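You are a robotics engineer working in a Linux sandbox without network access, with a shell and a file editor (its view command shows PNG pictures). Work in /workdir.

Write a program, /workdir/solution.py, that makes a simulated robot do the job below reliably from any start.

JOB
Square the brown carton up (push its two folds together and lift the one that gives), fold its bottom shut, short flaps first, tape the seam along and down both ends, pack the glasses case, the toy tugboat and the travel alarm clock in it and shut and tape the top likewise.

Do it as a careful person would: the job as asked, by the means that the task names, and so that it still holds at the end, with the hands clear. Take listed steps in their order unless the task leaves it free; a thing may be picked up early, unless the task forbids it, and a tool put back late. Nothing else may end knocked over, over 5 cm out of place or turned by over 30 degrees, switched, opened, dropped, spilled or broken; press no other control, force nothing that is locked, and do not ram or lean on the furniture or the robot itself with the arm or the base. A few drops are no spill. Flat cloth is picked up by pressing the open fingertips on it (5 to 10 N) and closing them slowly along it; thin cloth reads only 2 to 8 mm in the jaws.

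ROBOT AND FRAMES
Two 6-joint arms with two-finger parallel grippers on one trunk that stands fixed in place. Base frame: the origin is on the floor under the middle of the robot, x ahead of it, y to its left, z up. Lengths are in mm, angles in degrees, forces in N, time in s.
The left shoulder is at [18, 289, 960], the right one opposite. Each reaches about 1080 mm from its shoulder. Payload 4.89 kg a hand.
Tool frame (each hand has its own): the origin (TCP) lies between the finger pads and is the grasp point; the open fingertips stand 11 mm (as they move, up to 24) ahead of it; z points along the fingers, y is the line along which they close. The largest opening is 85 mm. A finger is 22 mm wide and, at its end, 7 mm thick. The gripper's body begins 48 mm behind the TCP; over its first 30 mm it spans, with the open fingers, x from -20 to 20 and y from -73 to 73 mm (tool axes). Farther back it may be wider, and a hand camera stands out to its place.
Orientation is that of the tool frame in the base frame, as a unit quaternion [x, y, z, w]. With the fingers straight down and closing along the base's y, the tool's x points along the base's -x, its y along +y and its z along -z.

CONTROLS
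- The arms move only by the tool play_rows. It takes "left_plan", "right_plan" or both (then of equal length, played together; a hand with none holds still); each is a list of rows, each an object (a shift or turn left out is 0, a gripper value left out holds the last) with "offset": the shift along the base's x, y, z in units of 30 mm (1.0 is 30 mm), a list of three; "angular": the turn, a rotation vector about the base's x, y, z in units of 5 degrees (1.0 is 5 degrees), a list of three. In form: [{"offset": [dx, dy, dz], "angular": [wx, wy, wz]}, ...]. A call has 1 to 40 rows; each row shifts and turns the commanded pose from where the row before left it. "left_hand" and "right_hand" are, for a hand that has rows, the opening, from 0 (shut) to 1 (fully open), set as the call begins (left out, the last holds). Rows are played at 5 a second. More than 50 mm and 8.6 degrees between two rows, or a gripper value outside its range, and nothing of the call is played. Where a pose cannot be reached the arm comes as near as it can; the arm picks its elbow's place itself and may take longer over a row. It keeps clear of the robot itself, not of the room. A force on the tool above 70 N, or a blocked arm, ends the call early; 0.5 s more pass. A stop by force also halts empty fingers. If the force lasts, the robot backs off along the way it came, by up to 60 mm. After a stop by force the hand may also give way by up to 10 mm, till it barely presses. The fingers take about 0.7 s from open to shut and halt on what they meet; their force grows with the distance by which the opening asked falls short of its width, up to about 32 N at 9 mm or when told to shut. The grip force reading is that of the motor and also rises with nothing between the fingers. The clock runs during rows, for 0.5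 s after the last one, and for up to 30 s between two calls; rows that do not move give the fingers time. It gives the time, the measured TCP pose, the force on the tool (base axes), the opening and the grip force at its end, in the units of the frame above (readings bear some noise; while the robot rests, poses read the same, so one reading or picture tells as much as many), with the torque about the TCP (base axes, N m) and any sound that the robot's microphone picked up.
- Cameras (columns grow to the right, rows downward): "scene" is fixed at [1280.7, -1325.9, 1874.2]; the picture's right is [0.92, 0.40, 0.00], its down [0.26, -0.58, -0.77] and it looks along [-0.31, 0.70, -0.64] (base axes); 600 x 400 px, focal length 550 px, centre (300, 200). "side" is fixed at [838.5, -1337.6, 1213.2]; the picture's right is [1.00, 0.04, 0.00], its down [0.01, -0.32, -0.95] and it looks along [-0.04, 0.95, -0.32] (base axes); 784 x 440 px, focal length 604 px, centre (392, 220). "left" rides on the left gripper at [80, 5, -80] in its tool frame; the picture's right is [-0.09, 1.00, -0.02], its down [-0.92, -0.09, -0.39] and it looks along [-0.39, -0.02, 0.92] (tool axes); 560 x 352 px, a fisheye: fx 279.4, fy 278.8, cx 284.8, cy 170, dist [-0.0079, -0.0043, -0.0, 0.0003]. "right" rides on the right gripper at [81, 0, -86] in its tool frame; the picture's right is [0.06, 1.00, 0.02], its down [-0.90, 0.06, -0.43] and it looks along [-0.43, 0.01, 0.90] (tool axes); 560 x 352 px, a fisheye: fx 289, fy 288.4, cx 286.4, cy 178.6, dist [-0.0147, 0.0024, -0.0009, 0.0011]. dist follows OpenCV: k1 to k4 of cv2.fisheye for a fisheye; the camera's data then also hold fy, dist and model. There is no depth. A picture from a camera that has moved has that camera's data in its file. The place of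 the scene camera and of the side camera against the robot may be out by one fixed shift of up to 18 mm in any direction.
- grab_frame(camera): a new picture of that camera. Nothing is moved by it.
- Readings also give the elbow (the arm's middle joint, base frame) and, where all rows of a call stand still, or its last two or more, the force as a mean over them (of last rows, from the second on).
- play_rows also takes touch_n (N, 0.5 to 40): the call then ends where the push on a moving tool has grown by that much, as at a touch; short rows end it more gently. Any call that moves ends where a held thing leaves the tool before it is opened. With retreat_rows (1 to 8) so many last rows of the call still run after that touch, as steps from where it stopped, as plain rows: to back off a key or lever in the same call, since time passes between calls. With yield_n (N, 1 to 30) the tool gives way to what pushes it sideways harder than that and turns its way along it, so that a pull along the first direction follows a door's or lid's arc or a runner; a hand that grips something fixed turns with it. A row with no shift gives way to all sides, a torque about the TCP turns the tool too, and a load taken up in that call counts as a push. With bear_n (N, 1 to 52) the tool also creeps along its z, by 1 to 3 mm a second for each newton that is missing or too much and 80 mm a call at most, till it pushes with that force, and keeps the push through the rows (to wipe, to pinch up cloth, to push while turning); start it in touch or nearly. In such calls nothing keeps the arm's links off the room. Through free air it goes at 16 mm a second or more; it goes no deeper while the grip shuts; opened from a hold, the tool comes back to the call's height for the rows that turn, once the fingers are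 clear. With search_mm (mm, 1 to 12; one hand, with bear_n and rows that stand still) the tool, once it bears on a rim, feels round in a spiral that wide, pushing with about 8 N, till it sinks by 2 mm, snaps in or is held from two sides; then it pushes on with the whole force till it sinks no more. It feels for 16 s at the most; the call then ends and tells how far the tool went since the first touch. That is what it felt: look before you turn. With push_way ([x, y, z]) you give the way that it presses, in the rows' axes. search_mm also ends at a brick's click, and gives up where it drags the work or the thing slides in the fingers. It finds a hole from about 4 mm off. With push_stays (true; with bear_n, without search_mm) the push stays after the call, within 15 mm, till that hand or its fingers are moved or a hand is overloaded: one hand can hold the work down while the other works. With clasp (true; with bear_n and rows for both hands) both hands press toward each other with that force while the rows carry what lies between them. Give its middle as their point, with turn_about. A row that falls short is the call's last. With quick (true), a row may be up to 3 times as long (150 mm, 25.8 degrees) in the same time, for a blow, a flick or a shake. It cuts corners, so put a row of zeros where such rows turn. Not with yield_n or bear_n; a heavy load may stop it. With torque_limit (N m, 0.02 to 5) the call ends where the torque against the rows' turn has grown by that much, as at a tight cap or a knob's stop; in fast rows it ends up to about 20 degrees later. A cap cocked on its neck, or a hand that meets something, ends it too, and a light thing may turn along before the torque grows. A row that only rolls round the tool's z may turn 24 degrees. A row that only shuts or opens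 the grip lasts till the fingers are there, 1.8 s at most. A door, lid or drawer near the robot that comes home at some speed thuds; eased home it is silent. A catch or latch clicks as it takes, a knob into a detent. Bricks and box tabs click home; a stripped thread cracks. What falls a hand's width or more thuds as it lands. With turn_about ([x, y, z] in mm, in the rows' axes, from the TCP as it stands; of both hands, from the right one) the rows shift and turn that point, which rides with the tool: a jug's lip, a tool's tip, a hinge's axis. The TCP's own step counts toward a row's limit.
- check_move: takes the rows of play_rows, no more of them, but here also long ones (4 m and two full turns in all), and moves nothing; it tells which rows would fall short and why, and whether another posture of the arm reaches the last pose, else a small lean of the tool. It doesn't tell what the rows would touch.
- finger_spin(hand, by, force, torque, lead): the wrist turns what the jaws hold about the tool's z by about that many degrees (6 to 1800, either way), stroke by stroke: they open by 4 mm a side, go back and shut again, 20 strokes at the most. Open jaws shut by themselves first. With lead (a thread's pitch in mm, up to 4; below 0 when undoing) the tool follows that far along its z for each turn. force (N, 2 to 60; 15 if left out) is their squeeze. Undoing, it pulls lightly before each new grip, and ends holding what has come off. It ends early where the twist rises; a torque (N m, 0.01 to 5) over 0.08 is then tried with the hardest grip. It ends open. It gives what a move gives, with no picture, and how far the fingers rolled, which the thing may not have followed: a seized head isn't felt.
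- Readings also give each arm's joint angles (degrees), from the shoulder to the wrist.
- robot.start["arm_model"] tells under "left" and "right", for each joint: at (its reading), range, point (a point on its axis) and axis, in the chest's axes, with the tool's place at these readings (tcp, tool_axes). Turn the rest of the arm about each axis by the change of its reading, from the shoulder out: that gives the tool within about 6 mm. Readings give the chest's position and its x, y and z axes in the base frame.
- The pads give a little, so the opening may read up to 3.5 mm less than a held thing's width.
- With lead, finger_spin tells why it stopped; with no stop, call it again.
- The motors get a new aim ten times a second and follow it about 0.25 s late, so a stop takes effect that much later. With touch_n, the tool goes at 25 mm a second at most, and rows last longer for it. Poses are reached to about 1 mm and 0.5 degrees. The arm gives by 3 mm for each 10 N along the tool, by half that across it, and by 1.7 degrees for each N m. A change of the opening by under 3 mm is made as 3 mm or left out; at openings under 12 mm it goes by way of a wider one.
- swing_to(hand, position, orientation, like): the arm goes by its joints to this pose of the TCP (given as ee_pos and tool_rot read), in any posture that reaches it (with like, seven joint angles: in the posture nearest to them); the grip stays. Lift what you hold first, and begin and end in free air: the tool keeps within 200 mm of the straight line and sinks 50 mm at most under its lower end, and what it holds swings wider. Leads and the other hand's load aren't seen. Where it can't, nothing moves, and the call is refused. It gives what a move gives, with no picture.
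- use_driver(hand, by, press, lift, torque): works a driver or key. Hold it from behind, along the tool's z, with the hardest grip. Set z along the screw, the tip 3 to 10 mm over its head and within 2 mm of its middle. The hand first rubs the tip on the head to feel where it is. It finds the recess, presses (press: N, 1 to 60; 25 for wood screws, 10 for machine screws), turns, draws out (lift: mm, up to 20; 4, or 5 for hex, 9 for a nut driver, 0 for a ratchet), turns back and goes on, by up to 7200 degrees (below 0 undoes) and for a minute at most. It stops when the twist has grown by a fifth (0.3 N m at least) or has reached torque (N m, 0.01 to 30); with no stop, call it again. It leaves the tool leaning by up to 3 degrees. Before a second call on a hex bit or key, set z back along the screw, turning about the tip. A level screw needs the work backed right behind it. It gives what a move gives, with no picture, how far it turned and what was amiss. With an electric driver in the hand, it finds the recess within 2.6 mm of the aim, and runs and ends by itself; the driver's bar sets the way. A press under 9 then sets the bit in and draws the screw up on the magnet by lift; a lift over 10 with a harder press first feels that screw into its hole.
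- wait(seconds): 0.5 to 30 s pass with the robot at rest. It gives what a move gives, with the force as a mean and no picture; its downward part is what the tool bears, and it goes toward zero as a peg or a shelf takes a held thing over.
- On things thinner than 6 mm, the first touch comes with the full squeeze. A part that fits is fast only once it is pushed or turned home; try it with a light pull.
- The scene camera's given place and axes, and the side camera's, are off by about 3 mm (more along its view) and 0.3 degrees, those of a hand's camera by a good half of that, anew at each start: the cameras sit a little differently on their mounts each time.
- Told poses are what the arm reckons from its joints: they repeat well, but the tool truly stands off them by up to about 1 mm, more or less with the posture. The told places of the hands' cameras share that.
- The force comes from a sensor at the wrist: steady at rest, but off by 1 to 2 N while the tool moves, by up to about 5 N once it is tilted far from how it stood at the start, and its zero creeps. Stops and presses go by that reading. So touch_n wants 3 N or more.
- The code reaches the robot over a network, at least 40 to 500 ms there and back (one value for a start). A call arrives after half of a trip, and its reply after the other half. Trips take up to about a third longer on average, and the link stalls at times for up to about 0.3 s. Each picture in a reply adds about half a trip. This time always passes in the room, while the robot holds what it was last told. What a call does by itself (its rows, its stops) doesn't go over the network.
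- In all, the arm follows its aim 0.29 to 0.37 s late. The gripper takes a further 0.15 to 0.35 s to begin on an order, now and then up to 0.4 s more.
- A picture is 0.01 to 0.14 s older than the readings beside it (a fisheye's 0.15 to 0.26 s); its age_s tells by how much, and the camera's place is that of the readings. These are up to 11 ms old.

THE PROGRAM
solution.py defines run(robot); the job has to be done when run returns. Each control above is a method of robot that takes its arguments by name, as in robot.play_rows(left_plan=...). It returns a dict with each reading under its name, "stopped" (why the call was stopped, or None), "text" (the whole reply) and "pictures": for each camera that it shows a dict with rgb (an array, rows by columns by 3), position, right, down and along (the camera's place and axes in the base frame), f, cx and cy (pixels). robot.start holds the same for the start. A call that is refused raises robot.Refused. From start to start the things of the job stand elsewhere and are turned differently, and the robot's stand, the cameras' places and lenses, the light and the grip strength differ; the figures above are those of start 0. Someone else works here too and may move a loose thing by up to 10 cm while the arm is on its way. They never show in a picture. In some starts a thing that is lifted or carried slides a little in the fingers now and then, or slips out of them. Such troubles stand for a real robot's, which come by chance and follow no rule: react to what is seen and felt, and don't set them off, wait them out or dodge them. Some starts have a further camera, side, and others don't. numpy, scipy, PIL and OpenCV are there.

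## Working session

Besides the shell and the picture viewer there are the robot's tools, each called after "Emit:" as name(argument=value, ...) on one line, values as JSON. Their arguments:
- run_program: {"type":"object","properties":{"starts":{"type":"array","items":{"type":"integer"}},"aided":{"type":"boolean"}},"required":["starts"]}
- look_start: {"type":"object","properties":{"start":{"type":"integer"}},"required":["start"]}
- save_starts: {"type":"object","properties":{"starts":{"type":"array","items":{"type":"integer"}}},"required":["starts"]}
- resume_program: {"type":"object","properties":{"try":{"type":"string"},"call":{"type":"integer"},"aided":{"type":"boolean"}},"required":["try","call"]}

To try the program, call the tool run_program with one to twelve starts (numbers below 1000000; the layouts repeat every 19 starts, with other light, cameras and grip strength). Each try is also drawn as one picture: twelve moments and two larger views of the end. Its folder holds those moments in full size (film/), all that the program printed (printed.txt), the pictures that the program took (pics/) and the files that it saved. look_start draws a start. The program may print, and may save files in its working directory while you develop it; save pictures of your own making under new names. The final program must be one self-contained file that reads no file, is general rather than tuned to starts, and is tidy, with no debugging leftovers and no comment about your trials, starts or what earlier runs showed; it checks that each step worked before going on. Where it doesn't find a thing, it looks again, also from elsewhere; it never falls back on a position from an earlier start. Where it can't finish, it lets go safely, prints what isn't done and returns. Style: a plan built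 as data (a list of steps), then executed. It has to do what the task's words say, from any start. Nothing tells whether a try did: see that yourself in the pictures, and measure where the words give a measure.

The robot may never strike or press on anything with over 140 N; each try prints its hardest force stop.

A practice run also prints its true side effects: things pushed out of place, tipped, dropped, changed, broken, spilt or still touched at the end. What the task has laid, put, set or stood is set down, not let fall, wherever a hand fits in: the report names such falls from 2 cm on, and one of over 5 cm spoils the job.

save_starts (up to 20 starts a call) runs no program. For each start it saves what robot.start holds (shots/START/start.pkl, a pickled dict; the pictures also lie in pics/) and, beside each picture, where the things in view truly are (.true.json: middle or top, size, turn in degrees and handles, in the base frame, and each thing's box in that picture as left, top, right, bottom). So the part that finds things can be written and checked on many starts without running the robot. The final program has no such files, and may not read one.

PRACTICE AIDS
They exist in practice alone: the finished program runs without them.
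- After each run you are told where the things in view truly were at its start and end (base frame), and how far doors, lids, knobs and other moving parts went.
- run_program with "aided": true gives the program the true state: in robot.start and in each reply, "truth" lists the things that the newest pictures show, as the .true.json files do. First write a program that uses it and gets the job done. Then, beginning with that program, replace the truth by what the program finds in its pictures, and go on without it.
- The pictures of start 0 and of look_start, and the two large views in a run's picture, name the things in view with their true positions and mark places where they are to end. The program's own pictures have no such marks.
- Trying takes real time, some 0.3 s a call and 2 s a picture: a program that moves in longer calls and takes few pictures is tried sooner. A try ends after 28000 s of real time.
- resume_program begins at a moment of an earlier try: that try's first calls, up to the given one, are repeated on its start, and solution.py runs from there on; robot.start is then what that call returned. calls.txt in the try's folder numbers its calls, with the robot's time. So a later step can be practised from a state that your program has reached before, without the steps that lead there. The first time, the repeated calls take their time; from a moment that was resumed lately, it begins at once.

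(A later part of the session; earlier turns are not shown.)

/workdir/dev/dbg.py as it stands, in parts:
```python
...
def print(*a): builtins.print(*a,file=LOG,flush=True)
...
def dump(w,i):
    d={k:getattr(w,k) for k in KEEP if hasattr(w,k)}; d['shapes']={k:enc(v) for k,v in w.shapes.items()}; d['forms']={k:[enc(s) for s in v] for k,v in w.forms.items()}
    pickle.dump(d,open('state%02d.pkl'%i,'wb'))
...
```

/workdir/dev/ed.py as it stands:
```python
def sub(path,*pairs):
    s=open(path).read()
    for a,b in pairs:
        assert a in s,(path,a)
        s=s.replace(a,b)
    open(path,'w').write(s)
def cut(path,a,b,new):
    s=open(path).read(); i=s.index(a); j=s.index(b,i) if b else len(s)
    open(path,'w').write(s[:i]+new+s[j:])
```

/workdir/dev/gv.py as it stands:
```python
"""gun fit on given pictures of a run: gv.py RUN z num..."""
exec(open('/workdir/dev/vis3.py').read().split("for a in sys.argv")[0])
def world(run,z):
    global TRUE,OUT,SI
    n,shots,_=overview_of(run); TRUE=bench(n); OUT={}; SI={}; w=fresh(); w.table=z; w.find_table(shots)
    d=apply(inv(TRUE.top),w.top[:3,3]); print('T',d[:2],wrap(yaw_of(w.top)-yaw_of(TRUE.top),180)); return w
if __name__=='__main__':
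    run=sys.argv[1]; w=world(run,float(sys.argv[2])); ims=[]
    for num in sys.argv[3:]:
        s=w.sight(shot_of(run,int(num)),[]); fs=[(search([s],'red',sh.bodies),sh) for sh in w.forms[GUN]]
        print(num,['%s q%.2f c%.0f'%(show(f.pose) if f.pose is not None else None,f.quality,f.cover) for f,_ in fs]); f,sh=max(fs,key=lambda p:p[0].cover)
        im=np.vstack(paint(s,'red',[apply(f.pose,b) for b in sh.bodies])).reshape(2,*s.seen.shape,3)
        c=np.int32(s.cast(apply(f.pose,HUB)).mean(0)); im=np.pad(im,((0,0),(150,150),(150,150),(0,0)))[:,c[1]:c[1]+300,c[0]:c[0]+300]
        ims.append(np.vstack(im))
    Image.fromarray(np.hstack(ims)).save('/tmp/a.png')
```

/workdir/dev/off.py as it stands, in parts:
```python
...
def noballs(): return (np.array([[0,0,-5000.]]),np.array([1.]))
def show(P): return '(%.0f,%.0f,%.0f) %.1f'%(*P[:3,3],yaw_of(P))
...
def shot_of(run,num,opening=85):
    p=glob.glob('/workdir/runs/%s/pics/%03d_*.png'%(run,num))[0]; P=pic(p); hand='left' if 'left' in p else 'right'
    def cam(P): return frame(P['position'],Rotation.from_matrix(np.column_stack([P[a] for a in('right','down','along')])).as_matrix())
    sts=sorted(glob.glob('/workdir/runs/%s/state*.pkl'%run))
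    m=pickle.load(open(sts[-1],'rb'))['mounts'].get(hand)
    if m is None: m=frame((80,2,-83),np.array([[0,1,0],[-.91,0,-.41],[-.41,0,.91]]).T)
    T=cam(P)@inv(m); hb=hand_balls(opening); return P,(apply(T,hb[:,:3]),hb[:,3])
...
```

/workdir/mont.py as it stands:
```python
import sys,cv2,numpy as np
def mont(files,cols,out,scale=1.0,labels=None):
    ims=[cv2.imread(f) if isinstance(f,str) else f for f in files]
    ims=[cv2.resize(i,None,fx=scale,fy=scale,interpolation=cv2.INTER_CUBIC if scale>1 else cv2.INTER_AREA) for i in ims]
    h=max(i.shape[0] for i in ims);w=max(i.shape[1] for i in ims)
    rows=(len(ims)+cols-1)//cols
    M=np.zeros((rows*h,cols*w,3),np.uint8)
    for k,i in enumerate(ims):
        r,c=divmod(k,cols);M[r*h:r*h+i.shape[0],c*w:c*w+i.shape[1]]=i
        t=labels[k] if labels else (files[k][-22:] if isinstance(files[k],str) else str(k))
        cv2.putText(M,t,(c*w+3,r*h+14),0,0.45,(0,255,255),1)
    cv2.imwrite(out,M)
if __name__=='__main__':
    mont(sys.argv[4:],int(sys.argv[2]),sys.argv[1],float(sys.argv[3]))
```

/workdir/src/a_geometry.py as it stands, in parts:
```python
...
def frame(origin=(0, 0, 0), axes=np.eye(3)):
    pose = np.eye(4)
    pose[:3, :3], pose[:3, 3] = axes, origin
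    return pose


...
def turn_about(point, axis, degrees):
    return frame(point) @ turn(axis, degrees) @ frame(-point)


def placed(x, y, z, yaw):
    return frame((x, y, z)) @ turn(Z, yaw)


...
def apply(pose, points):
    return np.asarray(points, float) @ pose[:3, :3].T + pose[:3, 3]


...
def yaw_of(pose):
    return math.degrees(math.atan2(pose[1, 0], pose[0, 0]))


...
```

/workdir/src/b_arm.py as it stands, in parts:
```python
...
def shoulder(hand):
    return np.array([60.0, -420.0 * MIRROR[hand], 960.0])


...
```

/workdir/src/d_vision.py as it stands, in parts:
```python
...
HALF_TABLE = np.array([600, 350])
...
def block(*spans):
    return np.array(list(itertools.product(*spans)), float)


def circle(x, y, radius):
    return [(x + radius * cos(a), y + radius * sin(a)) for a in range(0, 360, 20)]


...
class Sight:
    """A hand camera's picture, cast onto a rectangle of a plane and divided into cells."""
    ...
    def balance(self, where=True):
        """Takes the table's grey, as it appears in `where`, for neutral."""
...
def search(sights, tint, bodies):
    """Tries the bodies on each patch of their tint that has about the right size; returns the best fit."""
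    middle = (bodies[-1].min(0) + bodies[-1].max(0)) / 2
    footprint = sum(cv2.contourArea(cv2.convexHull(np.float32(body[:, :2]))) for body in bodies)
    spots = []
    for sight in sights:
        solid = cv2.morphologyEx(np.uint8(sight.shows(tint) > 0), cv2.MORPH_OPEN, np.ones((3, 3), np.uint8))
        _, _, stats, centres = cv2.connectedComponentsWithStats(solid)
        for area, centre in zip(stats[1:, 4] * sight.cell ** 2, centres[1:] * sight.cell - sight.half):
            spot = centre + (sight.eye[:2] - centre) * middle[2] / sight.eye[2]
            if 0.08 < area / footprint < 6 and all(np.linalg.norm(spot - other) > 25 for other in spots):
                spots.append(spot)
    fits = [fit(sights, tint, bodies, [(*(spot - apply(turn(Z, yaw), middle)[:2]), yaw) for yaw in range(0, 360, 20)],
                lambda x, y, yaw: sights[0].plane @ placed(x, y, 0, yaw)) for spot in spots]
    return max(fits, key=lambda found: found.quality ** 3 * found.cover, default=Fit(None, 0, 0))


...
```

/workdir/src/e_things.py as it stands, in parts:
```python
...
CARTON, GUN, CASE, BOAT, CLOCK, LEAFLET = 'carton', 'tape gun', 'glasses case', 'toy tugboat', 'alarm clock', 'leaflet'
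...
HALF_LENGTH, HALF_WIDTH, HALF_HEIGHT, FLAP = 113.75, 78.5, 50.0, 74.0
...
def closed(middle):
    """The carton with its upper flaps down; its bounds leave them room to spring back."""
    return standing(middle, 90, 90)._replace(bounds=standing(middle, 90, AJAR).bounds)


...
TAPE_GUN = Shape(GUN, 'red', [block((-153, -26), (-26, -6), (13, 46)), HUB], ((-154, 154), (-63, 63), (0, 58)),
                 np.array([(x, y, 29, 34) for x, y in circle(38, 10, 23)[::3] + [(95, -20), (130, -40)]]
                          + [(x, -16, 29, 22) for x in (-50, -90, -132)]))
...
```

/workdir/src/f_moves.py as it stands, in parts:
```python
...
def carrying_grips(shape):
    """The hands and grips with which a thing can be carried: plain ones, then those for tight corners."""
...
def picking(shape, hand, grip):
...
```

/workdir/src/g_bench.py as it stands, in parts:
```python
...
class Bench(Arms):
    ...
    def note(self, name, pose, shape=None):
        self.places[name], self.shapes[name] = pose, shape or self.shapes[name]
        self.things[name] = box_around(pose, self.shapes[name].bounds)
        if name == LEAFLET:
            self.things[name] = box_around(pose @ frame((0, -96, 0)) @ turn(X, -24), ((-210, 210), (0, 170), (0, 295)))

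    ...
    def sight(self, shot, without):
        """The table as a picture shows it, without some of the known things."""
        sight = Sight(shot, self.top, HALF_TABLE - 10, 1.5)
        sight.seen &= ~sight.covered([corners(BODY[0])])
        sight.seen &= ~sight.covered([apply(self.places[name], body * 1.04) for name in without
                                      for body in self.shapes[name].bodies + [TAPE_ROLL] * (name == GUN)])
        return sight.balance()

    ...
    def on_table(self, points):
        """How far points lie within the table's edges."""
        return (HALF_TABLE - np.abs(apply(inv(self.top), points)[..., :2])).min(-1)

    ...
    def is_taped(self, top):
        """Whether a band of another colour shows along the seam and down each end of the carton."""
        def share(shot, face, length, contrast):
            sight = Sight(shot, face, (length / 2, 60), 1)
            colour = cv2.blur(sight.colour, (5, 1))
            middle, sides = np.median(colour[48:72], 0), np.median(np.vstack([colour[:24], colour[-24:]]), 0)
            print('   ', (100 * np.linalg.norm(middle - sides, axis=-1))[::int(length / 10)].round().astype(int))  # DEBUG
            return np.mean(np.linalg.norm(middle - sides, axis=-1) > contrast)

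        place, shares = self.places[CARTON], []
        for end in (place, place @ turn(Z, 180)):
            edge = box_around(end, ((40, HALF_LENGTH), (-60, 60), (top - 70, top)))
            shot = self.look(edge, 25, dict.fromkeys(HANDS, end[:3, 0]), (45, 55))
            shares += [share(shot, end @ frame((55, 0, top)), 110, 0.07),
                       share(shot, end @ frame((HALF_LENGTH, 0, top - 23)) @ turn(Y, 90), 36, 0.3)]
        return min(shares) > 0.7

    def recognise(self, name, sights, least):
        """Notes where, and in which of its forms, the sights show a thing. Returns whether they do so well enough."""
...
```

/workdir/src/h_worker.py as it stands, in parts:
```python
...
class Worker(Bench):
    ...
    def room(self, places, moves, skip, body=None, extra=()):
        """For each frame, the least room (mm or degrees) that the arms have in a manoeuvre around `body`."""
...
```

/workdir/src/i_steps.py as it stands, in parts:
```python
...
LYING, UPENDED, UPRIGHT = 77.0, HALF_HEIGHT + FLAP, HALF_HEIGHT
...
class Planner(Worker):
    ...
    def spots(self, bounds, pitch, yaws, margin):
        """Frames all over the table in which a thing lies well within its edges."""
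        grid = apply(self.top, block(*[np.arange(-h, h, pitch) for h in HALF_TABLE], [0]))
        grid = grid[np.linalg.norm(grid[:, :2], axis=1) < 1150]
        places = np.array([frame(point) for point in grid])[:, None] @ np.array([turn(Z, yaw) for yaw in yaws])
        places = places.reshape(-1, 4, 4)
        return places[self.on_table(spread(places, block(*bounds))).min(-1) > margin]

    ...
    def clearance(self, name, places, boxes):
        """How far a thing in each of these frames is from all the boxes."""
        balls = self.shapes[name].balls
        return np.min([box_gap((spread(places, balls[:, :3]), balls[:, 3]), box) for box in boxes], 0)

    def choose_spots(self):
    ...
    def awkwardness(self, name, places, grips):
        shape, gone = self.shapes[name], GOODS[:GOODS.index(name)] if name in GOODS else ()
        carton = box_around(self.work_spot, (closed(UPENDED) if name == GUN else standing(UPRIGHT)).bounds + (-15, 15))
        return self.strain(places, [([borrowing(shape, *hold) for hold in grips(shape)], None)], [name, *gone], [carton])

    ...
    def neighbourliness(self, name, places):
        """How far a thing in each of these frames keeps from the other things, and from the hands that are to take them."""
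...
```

View /tmp/a.png

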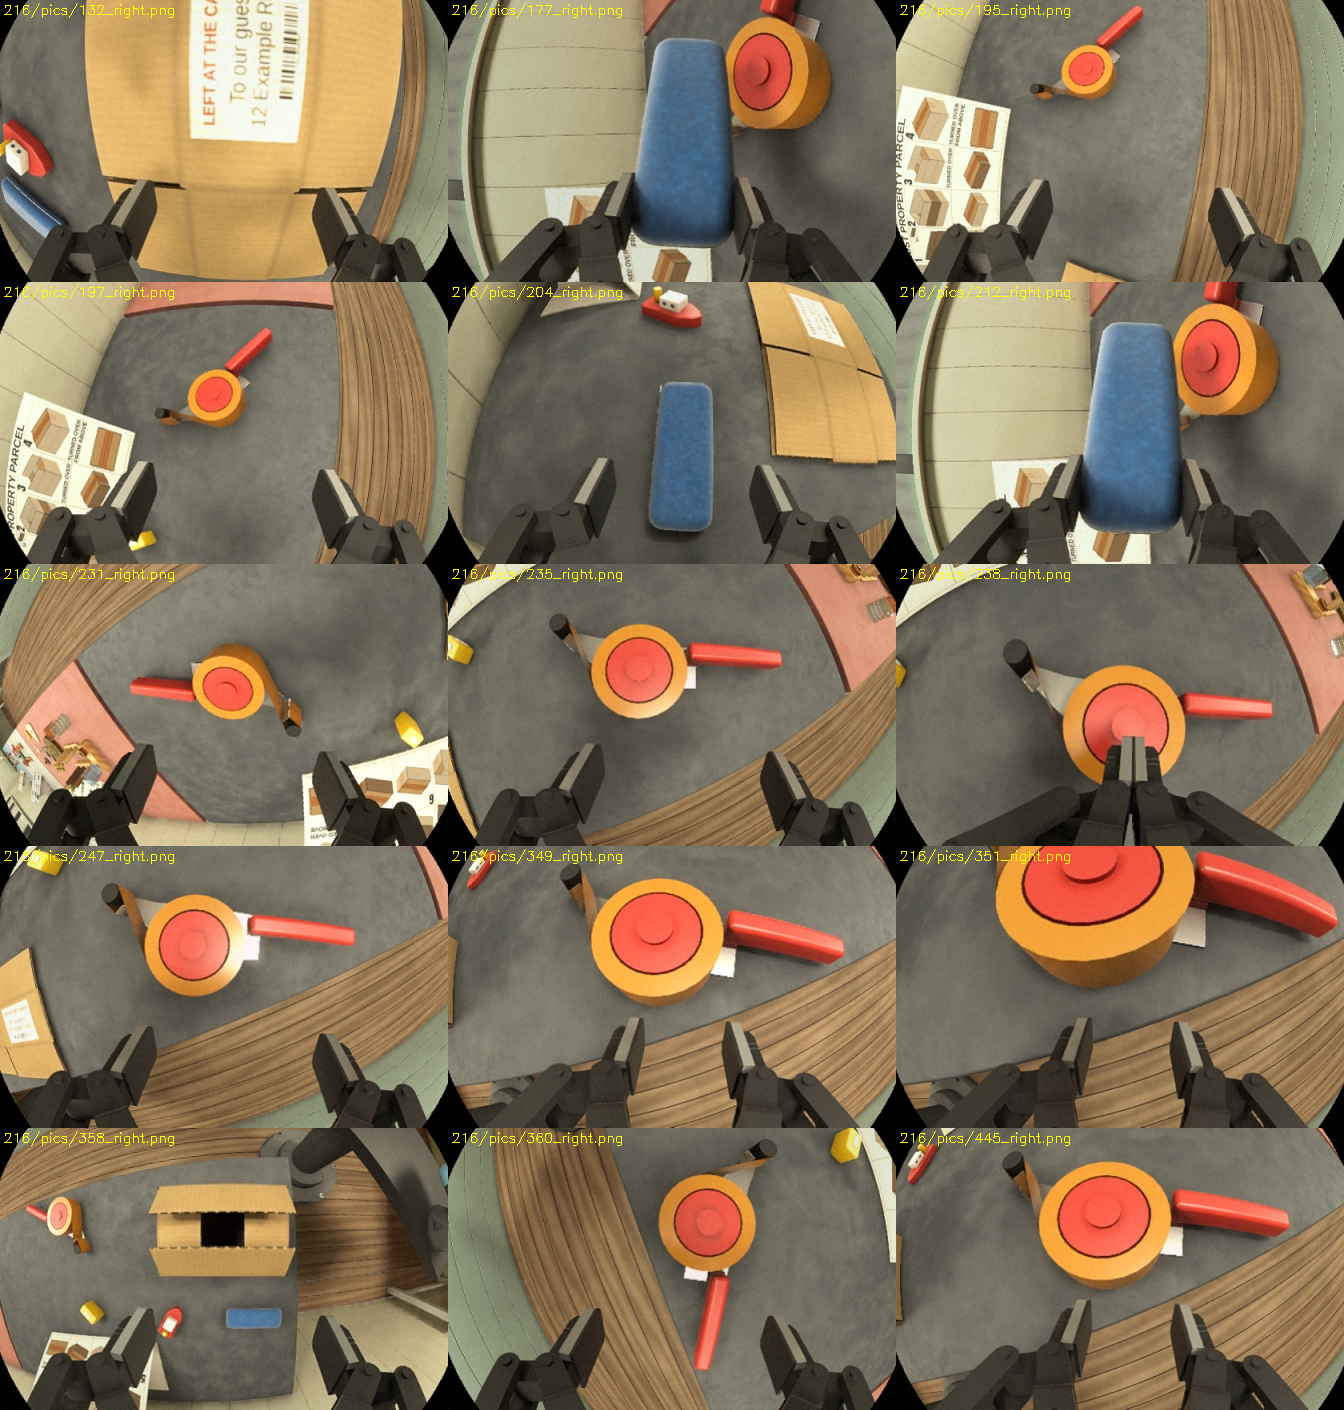

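```bash
cd /workdir && sed -i "s/m=pickle.load(open(sts\[-1\],'rb'))\['mounts'\].get(hand)/m=pickle.load(open(sts[-1],'rb'))['mounts'].get(hand) if sts else None/" dev/off.py && python3 dev/gv.py 059_start216 717 235 247 345 360; ls runs/059_start217/pics/*.png | sed 's/.*\///; s/.png//; s/_right/r/; s/_left/l/' | tr '\n' ' ' | cut -c1-760
```

```text
T [ 0.  -2.5] 0.0
235 ['(1118,-478,717) 116.1 q1.00 c3685']
247 ['(999,-467,717) 114.1 q0.99 c3379']
345 ['(831,-409,717) 26.3 q0.99 c2083']
360 ['(833,-412,717) 30.1 q0.99 c2132']
000l 000r 000_scene 000_side 005l 006r 008l 009r 026r 030r 033r 049l 051l 055l 057l 070l 074r 077r 080r 092r 094r 097r 108r 110r 115r 129r 135l 136r 152r 158l 159r 174l 179l 180r 187l 203l 213l 215r 220r 222r 229l 245r 299l 301r 305r 308l 310r 313r 315r 319r 321r 326l 334r 388l 390r 393r 400l 401r 413l 415l 420l 421r 433l 435l 438l 441l 446l 453r 455l 458l 460l 467r 469l 473l 475l 480l 488r 490r 493r 495r 501r 509l 513l 514r 520l 535l 544l 546r 549r 553l 554r 556l 557r 559r 561r 564l 565r 567l 568r 570r 572r 575l 576r 578l 579r 581r 584r 586r 589l 590r 592l 593r 595r 597r 600l 601r 603l 604r 606r 608r 611l 612r 614l 615r 617r 620r 622r 625l 626r 628l 629r 631r 633r 636l 637r 639l 640r 642r 644r 647l 648r 650l 651r 653r 655r 657r 661l 662r 664l 665r 6
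```

```bash
cd /workdir && P=runs/059_start217/pics; python3 mont.py /tmp/a.png 3 0.7 $P/{299_left,301_right,305_left,490_right,495_right,546_right,549_right,554_right,559_right}.png
```

```text
[ WARN:0@0.021] global loadsave.cpp:275 findDecoder imread_('runs/059_start217/pics/305_left.png'): can't open/read file: check file path/integrity
Traceback (most recent call last):
  File "/workdir/mont.py", line 14, in <module>
    mont(sys.argv[4:],int(sys.argv[2]),sys.argv[1],float(sys.argv[3]))
    ~~~~^^^^^^^^^^^^^^^^^^^^^^^^^^^^^^^^^^^^^^^^^^^^^^^^^^^^^^^^^^^^^^
  File "/workdir/mont.py", line 4, in mont
    ims=[cv2.resize(i,None,fx=scale,fy=scale,interpolation=cv2.INTER_CUBIC if scale>1 else cv2.INTER_AREA) for i in ims]
         ~~~~~~~~~~^^^^^^^^^^^^^^^^^^^^^^^^^^^^^^^^^^^^^^^^^^^^^^^^^^^^^^^^^^^^^^^^^^^^^^^^^^^^^^^^^^^^^^^
cv2.error: OpenCV(4.12.0) /io/opencv/modules/imgproc/src/resize.cpp:4208: error: (-215:Assertion failed) !ssize.empty() in function 'resize'
```

View /tmp/a.png

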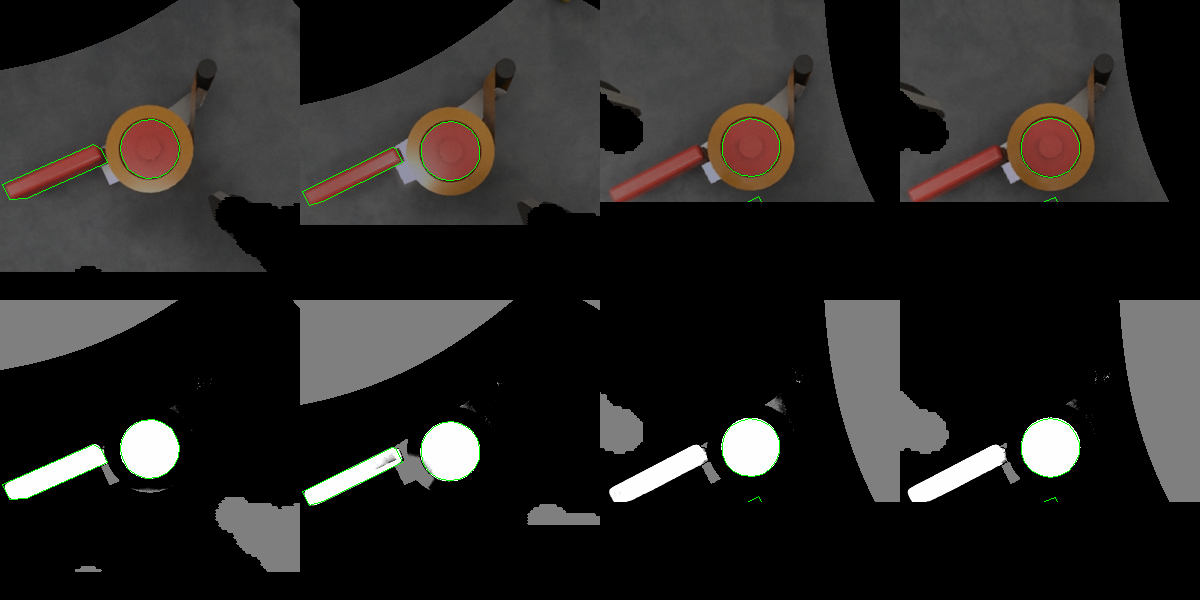

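```bash
cd /workdir && cat > pm.sh <<'EOF'
#!/bin/bash
# pm.sh RUN cols scale num... -> /tmp/a.png
cd /workdir; R=$1; C=$2; S=$3; shift 3; python3 mont.py /tmp/a.png $C $S $(for n in "$@"; do ls runs/$R/pics/$(printf %03d $n)_*.png; done)
EOF
chmod +x pm.sh; ./pm.sh 059_start217 3 0.7 299 301 305 490 495 546 549 554 559
```

```text
(no output)
```

View /tmp/a.png

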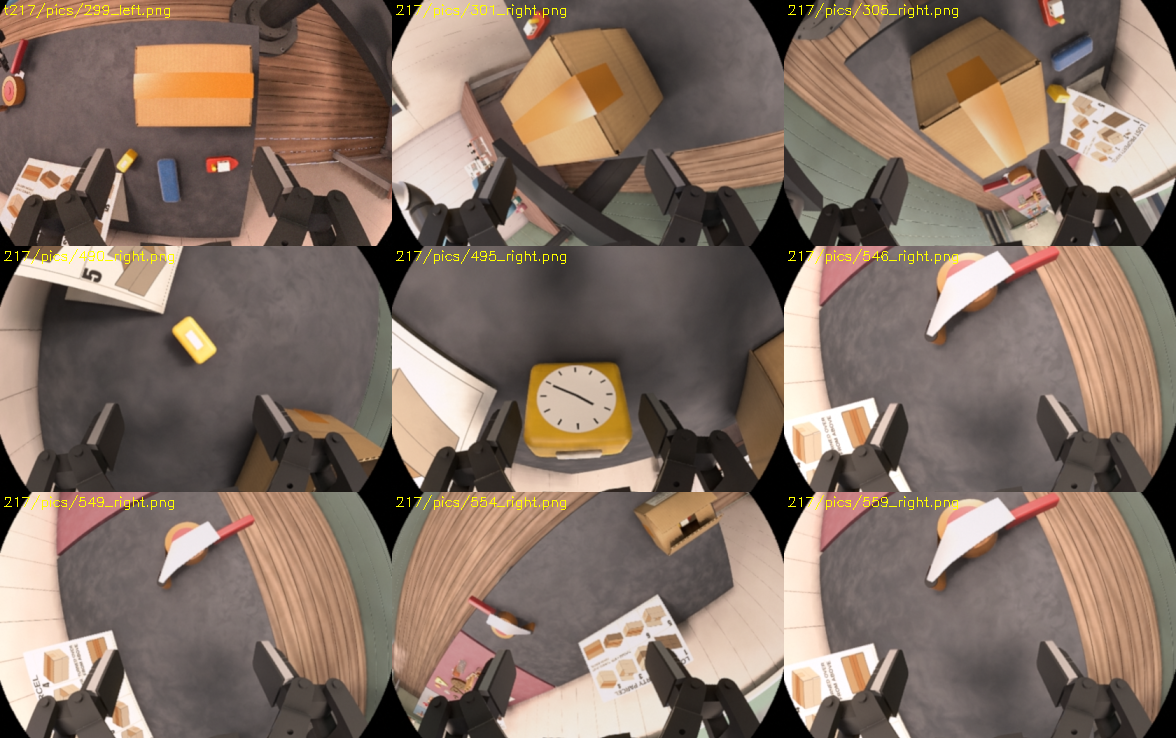

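```bash
cd /workdir; ls runs/059_start220/pics/*.png | sed 's/.*\///; s/.png//; s/_right/r/; s/_left/l/' | sort -n | tr '\n' ' ' | cut -c1-420; cat dev/kine.py | sed -n 1,60p | cut -c1-220
```

```text
000_scene 000_side 000l 000r 005l 006r 008l 009r 025l 029l 031l 045l 047l 053r 055r 071l 074r 079l 081l 093l 096l 099l 110r 115l 124r 129l 138r 141l 146r 151l 153l 164l 167l 169l 176l 193l 196l 198l 201l 203l 210l 229l 231l 234l 237l 239l 245l 268l 270l 272l 275l 278l 284l 307l 309l 313l 323l 325l 329l 332l 343l 348l 358l 363l 372r 377l 387l 389l 392l 394l 406l 408l 410l 413l 415l 426l 428l 431l 433l 443l 446l 449l 4
"""Kinematic run of the whole plan on a true layout (no pictures, no forces)."""
exec(open('/workdir/dev/off.py').read())
sys.path.insert(0,'/workdir/dev'); from fake import Fake
def trace(*a): pass
class K(Packer):
    def survey(s):
        bench(s.n,s)
        for h in HANDS:
            p=s.robot.start['pictures'][h]; s.mounts[h]=inv(s.pose(h))@frame(p['position'],Rotation.from_matrix(np.column_stack([p[a] for a in('right','down','along')])).as_matrix())
        s.play({h:lookout(h) for h in HANDS})
    def shot(s,h): s.eye=(s.pose(h)@s.mounts[h])[:3,3]
    def sight(s,*a): return None
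    def recognise(s,name,sights,least):
        if name==CARTON:
            s.note(name,s.places[name],s.forms[name][0]); F=s.forms[name]
            if len(F)>1 and F[0] is not F[1]:
                v=Sight.__new__(Sight); v.plane,v.half,v.cell=s.top,HALF_TABLE,1.5; v.eye=apply(inv(s.top),s.eye); v.seen=np.zeros((int(s.half[1]/.75),int(s.half[0]/.75)))
                a,b=(v.covered([apply(s.places[name],x) for x in f.bodies]) for f in F); print('x%d'%((a^b).sum()/100))
        return True
    def feel(s,ways,force,stiffness,step=10): s.glide(ways)
    def land(s,ways): s.glide(ways)
    def roll(s,ways,**k): s.glide(ways)
    def is_taped(s,top):
        for end in (s.places[CARTON],s.places[CARTON]@turn(Z,180)): s.look(box_around(end, ((40, HALF_LENGTH), (-60, 60), (top - 70, top))), 25,dict.fromkeys(HANDS,end[:3,0]),(45,55))
        return True
    def dwell(s,*a,**k): pass
    def gauge(s,*a,**k): pass
    def hear(s,*a,**k): pass
    def verify(s,*a,**k): pass
    def take(s,_,hand,width,load): s.grip(hand,width); s.load[hand]=load
def px(p): return np.int32(np.stack([(750-p[...,1])*0.22,(1500-p[...,0])*0.22],-1))
def draw(w,first):
    im=np.full((300,390,3),255,'u1'); h=w.half
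    def hull(pts): return cv2.convexHull(px(pts))
    cv2.fillConvexPoly(im,hull(apply(w.top,block((-h[0],h[0]),(-h[1],h[1]),[0]))),(215,215,215))
    for b in w.allres: cv2.fillConvexPoly(im,hull(corners(b)),(170,230,170))
    C={LEAFLET:(100,100,100),CARTON:(60,120,180),CASE:(200,60,0),BOAT:(0,0,200),CLOCK:(0,190,190),GUN:(0,100,255)}
    for n,c in C.items():
        for B in FIRST[n].bodies:
            cv2.polylines(im,[hull(apply(first[n],B))],True,c)
            cv2.fillConvexPoly(im,hull(apply(w.mid[n],B)),c)
    if w.work_spot is not None: cv2.polylines(im,[hull(apply(w.work_spot,standing(50,0).bodies[0]))],True,(0,0,0))
    cv2.putText(im,str(w.n),(3,16),0,0.6,(0,0,0),2); cv2.imwrite('/tmp/k%02d.png'%w.n,im)
import io,contextlib,os
for n in map(int,sys.argv[1:]):
    f=Fake(globals(),pickle.load(open('/workdir/shots/%d/start.pkl'%n,'rb'))); w=K(f); w.n=n; t=time.time(); out=io.StringIO(); res='ok'; w.allres=[]
    with contextlib.redirect_stdout(out):
        for i,(text,step,*a) in enumerate(PLAN):
            try: step=getattr(K,step.__name__); step(w,*a)
            except Trouble as e: res='FAIL %s: %s'%(text,e); break
            finally:
                if i==0: first=dict(w.places)
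                if i==1: w.allres=sum(w.reserved.values(),[])
                if i<=4: w.mid=dict(w.places)
    draw(w,first)
    L=[l.strip() for l in out.getvalue().split('\n') if l and 'locate' not in l and 'arms gap' not in l]
    print(n,res,'sim %.0f cpu %.0f'%(f.t,time.time()-t),'; '.join(L).replace('.  ',' ').replace('. ',' ') if os.environ.get('V') else '',flush=True)
```

```bash
cd /workdir && cat > /tmp/t.py <<'EOF'
__name__='x'
exec(open('/workdir/dev/gv.py').read())
run='059_start220'; w=world(run,719.5); last=None; out=[]
for p in sorted(glob.glob('/workdir/runs/%s/pics/*left.png'%run),key=lambda p:int(p.split('/')[-1].split('_')[0])):
    num=int(p.split('/')[-1].split('_')[0]); P=pic(p)
    if num<140 or P['position'][0]<800 or P['position'][2]<950: continue
    s=w.sight(shot_of(run,num),[]); f=search([s],'red',TAPE_GUN.bodies)
    if f.quality>0.7:
        hub=apply(f.pose,(38,10,0)); out.append('%d:(%.0f,%.0f)%.0f r%.0f'%(num,*hub[:2],yaw_of(f.pose),np.linalg.norm((hub-shoulder('left'))[:2])))
print(' '.join(out[:14]),'...',' '.join(out[14::6]))
EOF
python3 /tmp/t.py; grep -n "draw\|gun" runs/058_start201/log.txt | head -12 | cut -c1-100;  ./pm.sh 059_start220 3 0.7 176 210 245 284 313 329
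```

```text
T [ 2.7 -3.7] 0.5
141:(1161,294)103 r1108 193:(1160,293)103 r1107 196:(1160,294)103 r1107 229:(1151,286)104 r1099 231:(1152,287)104 r1100 268:(1153,288)105 r1100 270:(1152,287)105 r1100 307:(1107,243)106 r1062 309:(1106,242)106 r1061 313:(1108,244)105 r1063 323:(1054,123)105 r1038 325:(1055,127)104 r1038 343:(1055,123)105 r1038 348:(1059,121)105 r1043 ... 358:(944,71)108 r950 426:(930,91)108 r930 479:(930,91)108 r930 534:(930,91)108 r930 589:(930,91)108 r930 642:(930,91)108 r930 696:(930,90)108 r931 748:(930,90)108 r930 804:(930,91)108 r930 856:(930,91)108 r930 908:(930,91)108 r930 964:(930,91)108 r931 1016:(930,91)108 r930 1068:(930,91)108 r931 1123:(930,91)108 r930 1174:(930,91)108 r930 1226:(930,91)108 r930 1278:(930,91)108 r930 1333:(930,91)108 r930 1383:(930,91)108 r931 1448:(926,169)112 r902 1487:(885,221)112 r849
3:  find gun (1162,249) 103  0.75/9082
9:  find gun (1178,257) 103  0.95/10488
57:4 bring the tape gun within reach t284.4
58:  locate gun (1184,260) 103 err -2 2 -1 0.99/4338
59:  draw tape gun raking left by (-130,-6) to 1008
65:  verify tape gun -0.75
71:  locate gun (1109,239) 119 err -1 4 -1 0.99/3780
72:  locate gun (1109,240) 119 err -1 3 -1 1.00/3591
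73:  draw tape gun fingering left by (-102,-81) to 982
74:  verify tape gun -0.89
78:  locate gun (1021,171) 126 err -0 4 -0 1.00/3514
79:  draw tape gun fingering left by (-126,30) to 863
```

View /tmp/a.png

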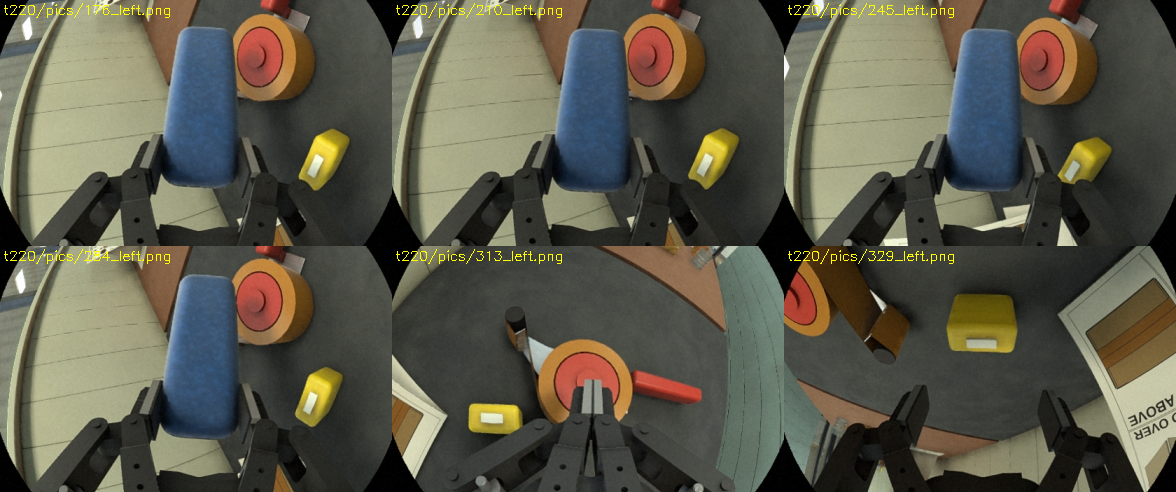

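```bash
cd /workdir && ./pm.sh 059_start220 3 0.7 358 372 426 431 433 443 449 1448 1487
```

```text
(no output)
```

View /tmp/a.png

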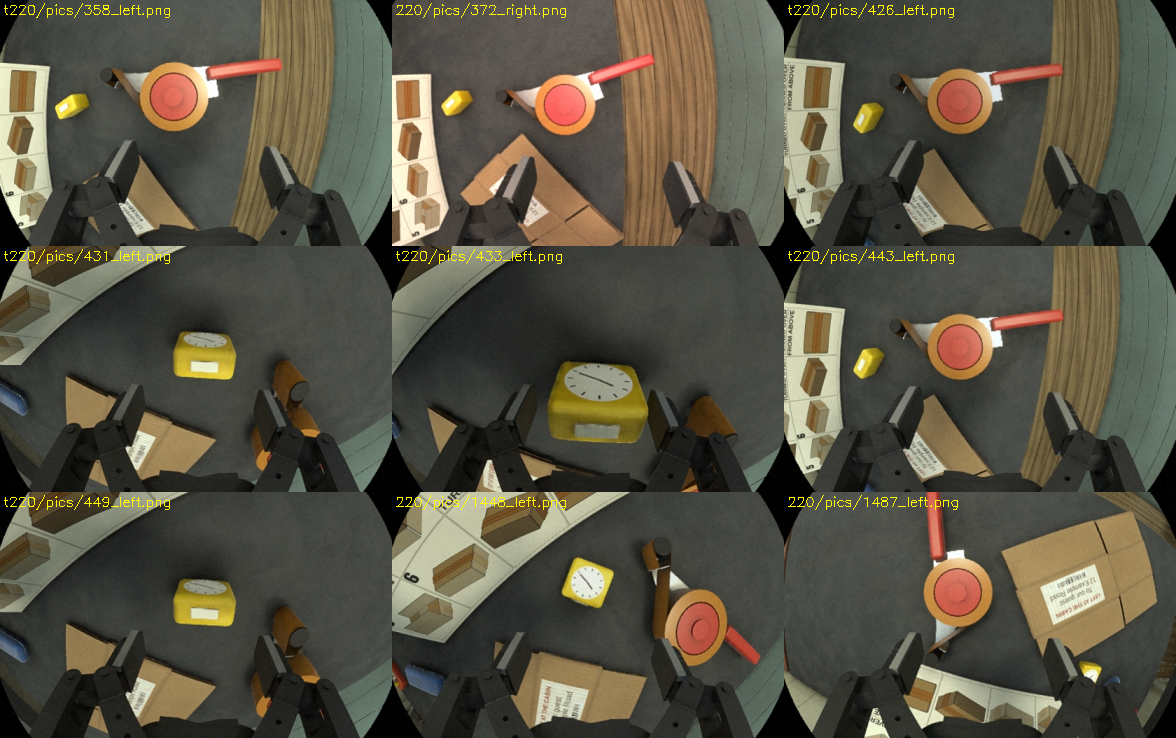

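```bash
cd /workdir; cat dev/mc.py | cut -c1-240; cat > /tmp/t.py <<'EOF'
__name__='x'
exec(open('/workdir/dev/gv.py').read())
run='059_start220'; w=world(run,719.5); w.reserved={}; w.choose_spots(); del w.reserved['sliding']
z=w.table
w.note(CARTON,placed(557,61,z,44)@frame(75*X)); w.note(CASE,placed(442,380,z,-43)); w.note(BOAT,placed(302,472,z,90))
def seen(*a): pass
for n in (GUN,CLOCK): w.recognise(n,[w.sight(shot_of(run,443),[])],0.5); print(n,show(w.places[n]))
pickle.dump({k:getattr(w,k) for k in 'table things top places work_spot flat_spot reserved'.split()},open('/workdir/tmp/s220.pkl','wb'))
name=GUN; shape=TAPE_GUN; grips=using_grips
print('lift',[round(w.room(w.places[GUN][None],picking(shape,*h),[GUN])[0]) for h in carrying_grips(shape)[0]])
print('clear',{k:w.clearance(GUN,w.places[GUN][None],v)[0].round() for k,v in w.reserved.items()},w.awkwardness(GUN,w.places[GUN][None],grips))
places = w.spots(np.maximum(shape.bounds, -110), 30, range(0, 360, 15), 25)
aw=w.awkwardness(name,places,grips); places=places[np.isfinite(aw)]; aw=aw[np.isfinite(aw)]; print(len(places))
c={k:w.clearance(name,places,v)-12 for k,v in w.reserved.items()}; c['nb']=w.neighbourliness(name,places)-12
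print({k:(v>0).sum() for k,v in c.items()})
for k in np.argsort(-np.min(list(c.values()),0))[:8]: print(show(places[k]),aw[k].round(2),{a:round(b[k]) for a,b in c.items()})
EOF
python3 /tmp/t.py
```

```text
"""Monte Carlo: things displaced just before they are fetched. mc.py layout"""
import sys,copy
N=int(sys.argv[1]); del sys.argv[1:]; exec(open('/workdir/dev/kine.py').read())
f=Fake(globals(),pickle.load(open('/workdir/shots/%d/start.pkl'%N,'rb'))); w=K(f); w.n=N; rng=np.random.default_rng(N); res=[]
def clone(w):
    f=w.robot; w.robot=None; memo={id(s):s for s in KNOWN}; v=copy.deepcopy(w,memo); w.robot=f; v.robot=copy.copy(f); v.robot.P=dict(f.P); v.robot.o=dict(f.o); return v
D=K.draw
def drawing(s,*a): print('DRAW'); return D(s,*a)
K.draw=drawing
for i,(text,step,*a) in enumerate(PLAN[:16]):
    step=getattr(K,step.__name__); name=a[0] if 'pack' in text else GUN if text=='tape the bottom' else None
    if name:
        r=''
        for k in range(int(os.environ.get('K',5))):
            v=clone(w)
            while 1:
                P=moved(w.places[name],apply(turn(Z,rng.uniform(0,360)),rng.uniform(40,100)*X))@turn(Z,rng.normal(0,25))
                if v.clearance(name,P[None],v.boxes([name]))[0]>0 and v.on_table(P[:3,3])>40: break
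            v.note(name,P); out=io.StringIO()
            with contextlib.redirect_stdout(out):
                try: step(v,*a); e=''
                except Trouble as x: e='[%s %s c%.0f]'%(str(x).replace('the ',''),show(P),w.clearance(name,P[None],w.boxes([name]))[0])
            o=out.getvalue(); r+=' '+('p'*o.count('park')+'d'*o.count('DRAW') or '.')+e
        res.append(name.split()[-1]+r)
    with contextlib.redirect_stdout(io.StringIO()): step(w,*a)
print(N,' | '.join(res))
T [ 2.7 -3.7] 0.5
  work [513.  85. 720.] -30 2.18
  flat [612. 118. 720.] 40 0.29
tape gun (951,58,720) 108.2
alarm clock (877,278,720) 61.2
lift [-99, -99, -99, -99, -99, -99, -99, -99, -99, -99, -99, -99]
clear {'working': np.float64(53.0), 'squaring': np.float64(37.0)} [inf]
64
{'working': np.int64(42), 'squaring': np.int64(42), 'nb': np.int64(29)}
(1003,68,720) 45.0 0.12 {'working': 82, 'squaring': 99, 'nb': 86}
(1033,69,720) 30.0 0.77 {'working': 74, 'squaring': 135, 'nb': 97}
(1003,98,720) 45.0 0.15 {'working': 66, 'squaring': 87, 'nb': 65}
(973,67,720) 45.0 0.13 {'working': 56, 'squaring': 74, 'nb': 66}
(1003,68,720) 30.0 0.81 {'working': 49, 'squaring': 108, 'nb': 83}
(1002,128,720) 45.0 0.44 {'working': 55, 'squaring': 80, 'nb': 44}
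(973,97,720) 45.0 0.16 {'working': 41, 'squaring': 59, 'nb': 45}
(1034,39,720) 0.0 0.36 {'working': 38, 'squaring': 102, 'nb': 57}
```

```bash
cd /workdir
cat > /tmp/t.py <<'EOF'
__name__='x'
exec(open('/workdir/dev/gv.py').read())
run='059_start217'; w=world(run,716.5)
def seen(*a): pass
w.forms[CARTON]=[closed(UPENDED)]; ims=[]
for a,b,c in((299,301,305),(388,390,393)):
    w.recognise(CARTON,[w.sight(shot_of(run,a),[])],0.5); place=w.places[CARTON]; print(show(place)); top=UPENDED+HALF_HEIGHT
    it=iter([shot_of(run,b),shot_of(run,c)]); w.look=lambda *a: next(it); print(w.is_taped(top))
EOF
python3 /tmp/t.py; grep -h "^    \[" runs/058_start*/log.txt | tr -d '[]' | awk '{n=split($0,a," "); for(i=1;i<=n;i++)for(j=i+1;j<=n;j++)if(a[j]<a[i]){t=a[i];a[i]=a[j];a[j]=t}; printf "%s%s", a[int(n*0.3)+1], (NR%2?"/":" ")}'
```

```text
T [ 0. -5.] 0.0
(641,-71,716) -49.6
    [33 32 29 26 22 21 17 12  7  4]
    [102 104 108 107 106 105 104 103 103 103 103 101]
    [ 7  7  6  6  7  8 11 13 14 12]
    [82 84 89 87 85 85 83 82 82 82 83 84]
False
(643,-71,716) -49.1
    [31 32 30 28 26 22 17  9  1  7]
    [90 92 96 94 92 91 91 90 91 92 93 93]
    [ 9 10  9  8 10 10 13 16 15 14]
    [87 87 90 90 87 86 83 84 85 85 85 84]
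True
33/67 32/72 34/72 32/67 18/82 28/79 20/108 24/76 94/96 39/116 95/111 44/113 20/87 24/85 19/96 27/84 60/88 50/96 56/88 61/99 23/104 27/93 20/114 17/103 28/84 50/91 35/89 43/89 20/126 15/132 20/131 14/128 22/82 15/85 30/88 16/87 26/82 44/95 90/1 168/7 28/102 38/99 
```

```bash
cd /workdir && python3 - <<'EOF'
import sys; sys.path.insert(0,'dev')
from ed import *
sub('src/g_bench.py',("110, 0.07)","110, 0.04)"))
sub('src/d_vision.py',("for yaw in range(0, 360, 20)],","for yaw in range(0, 360, 8)],"))
EOF
cat > /tmp/t.py <<'EOF'
__name__='x'
exec(open('/workdir/dev/gv.py').read())
run='059_start217'; w=world(run,716.5)
ims=[]
H=block((-153, -60), (-26, -6), (13, 46))
for n in (546,549):
    s=Sight(shot_of(run,n),w.top,HALF_TABLE+(-10,150),1.5).balance(); f=search([s],'red',[H]); print(show(f.pose),f.quality)
P=f.pose
if P[0,0]<0: P=P@turn_about(np.array([-106.5,-16,0]),Z,180)
print(show(P),w.on_table(apply(P,[(38,-42,0),(-153,-16,0),(-70,-16,0)])),np.linalg.norm((apply(P,(-70,-16,0))-shoulder('right'))[:2]))
for n,z in((546,58),(549,58),(554,40)):
    s=Sight((shot_of(run,n)[0],noballs()),P@frame((0,-20,z)),(190,110),0.8); im=np.uint8(np.clip(np.exp(s.colour),0,255)).copy()
    for u in range(-150,151,50):
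        for v in (-100,-50,0,50): cv2.circle(im,(int((u+190)/.8),int((v+20+110)/.8)),2,(0,255,0) if u or v else (0,0,255),-1)
    ims.append(im[::-1])
Image.fromarray(np.hstack(ims)).save('/tmp/a.png')
EOF
python3 /tmp/t.py
```

```text
T [ 0. -5.] 0.0
(918,-884,716) -129.9 0.9411155812068395
(1031,-701,716) 49.0 0.9368279569892473
(1031,-701,716) 49.0 [149.3 -43.1  38.3] 998.497355573485
```

View /tmp/a.png

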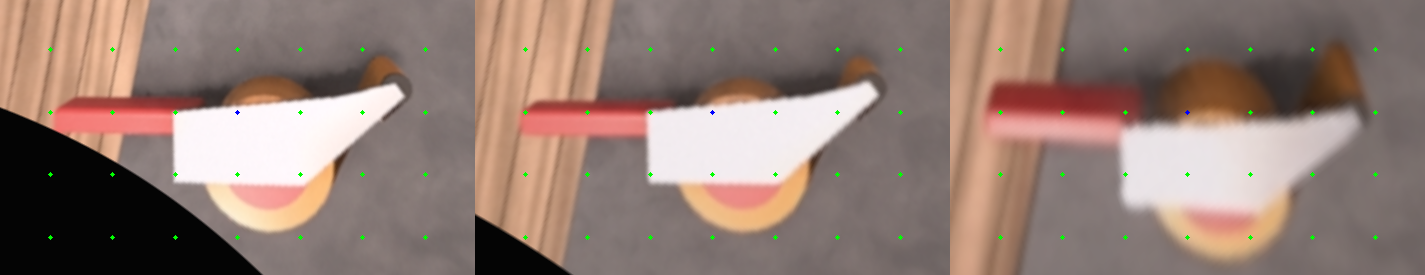

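```bash
cd /workdir && diff -r src bak/059 | grep -v "^Only" | cut -c1-170
```

```text
diff -r src/d_vision.py bak/059/d_vision.py
154c154
<     fits = [fit(sights, tint, bodies, [(*(spot - apply(turn(Z, yaw), middle)[:2]), yaw) for yaw in range(0, 360, 8)],
---
>     fits = [fit(sights, tint, bodies, [(*(spot - apply(turn(Z, yaw), middle)[:2]), yaw) for yaw in range(0, 360, 20)],
diff -r src/g_bench.py bak/059/g_bench.py
98c98
<             shares += [share(shot, end @ frame((55, 0, top)), 110, 0.04),
---
>             shares += [share(shot, end @ frame((55, 0, top)), 110, 0.07),
```

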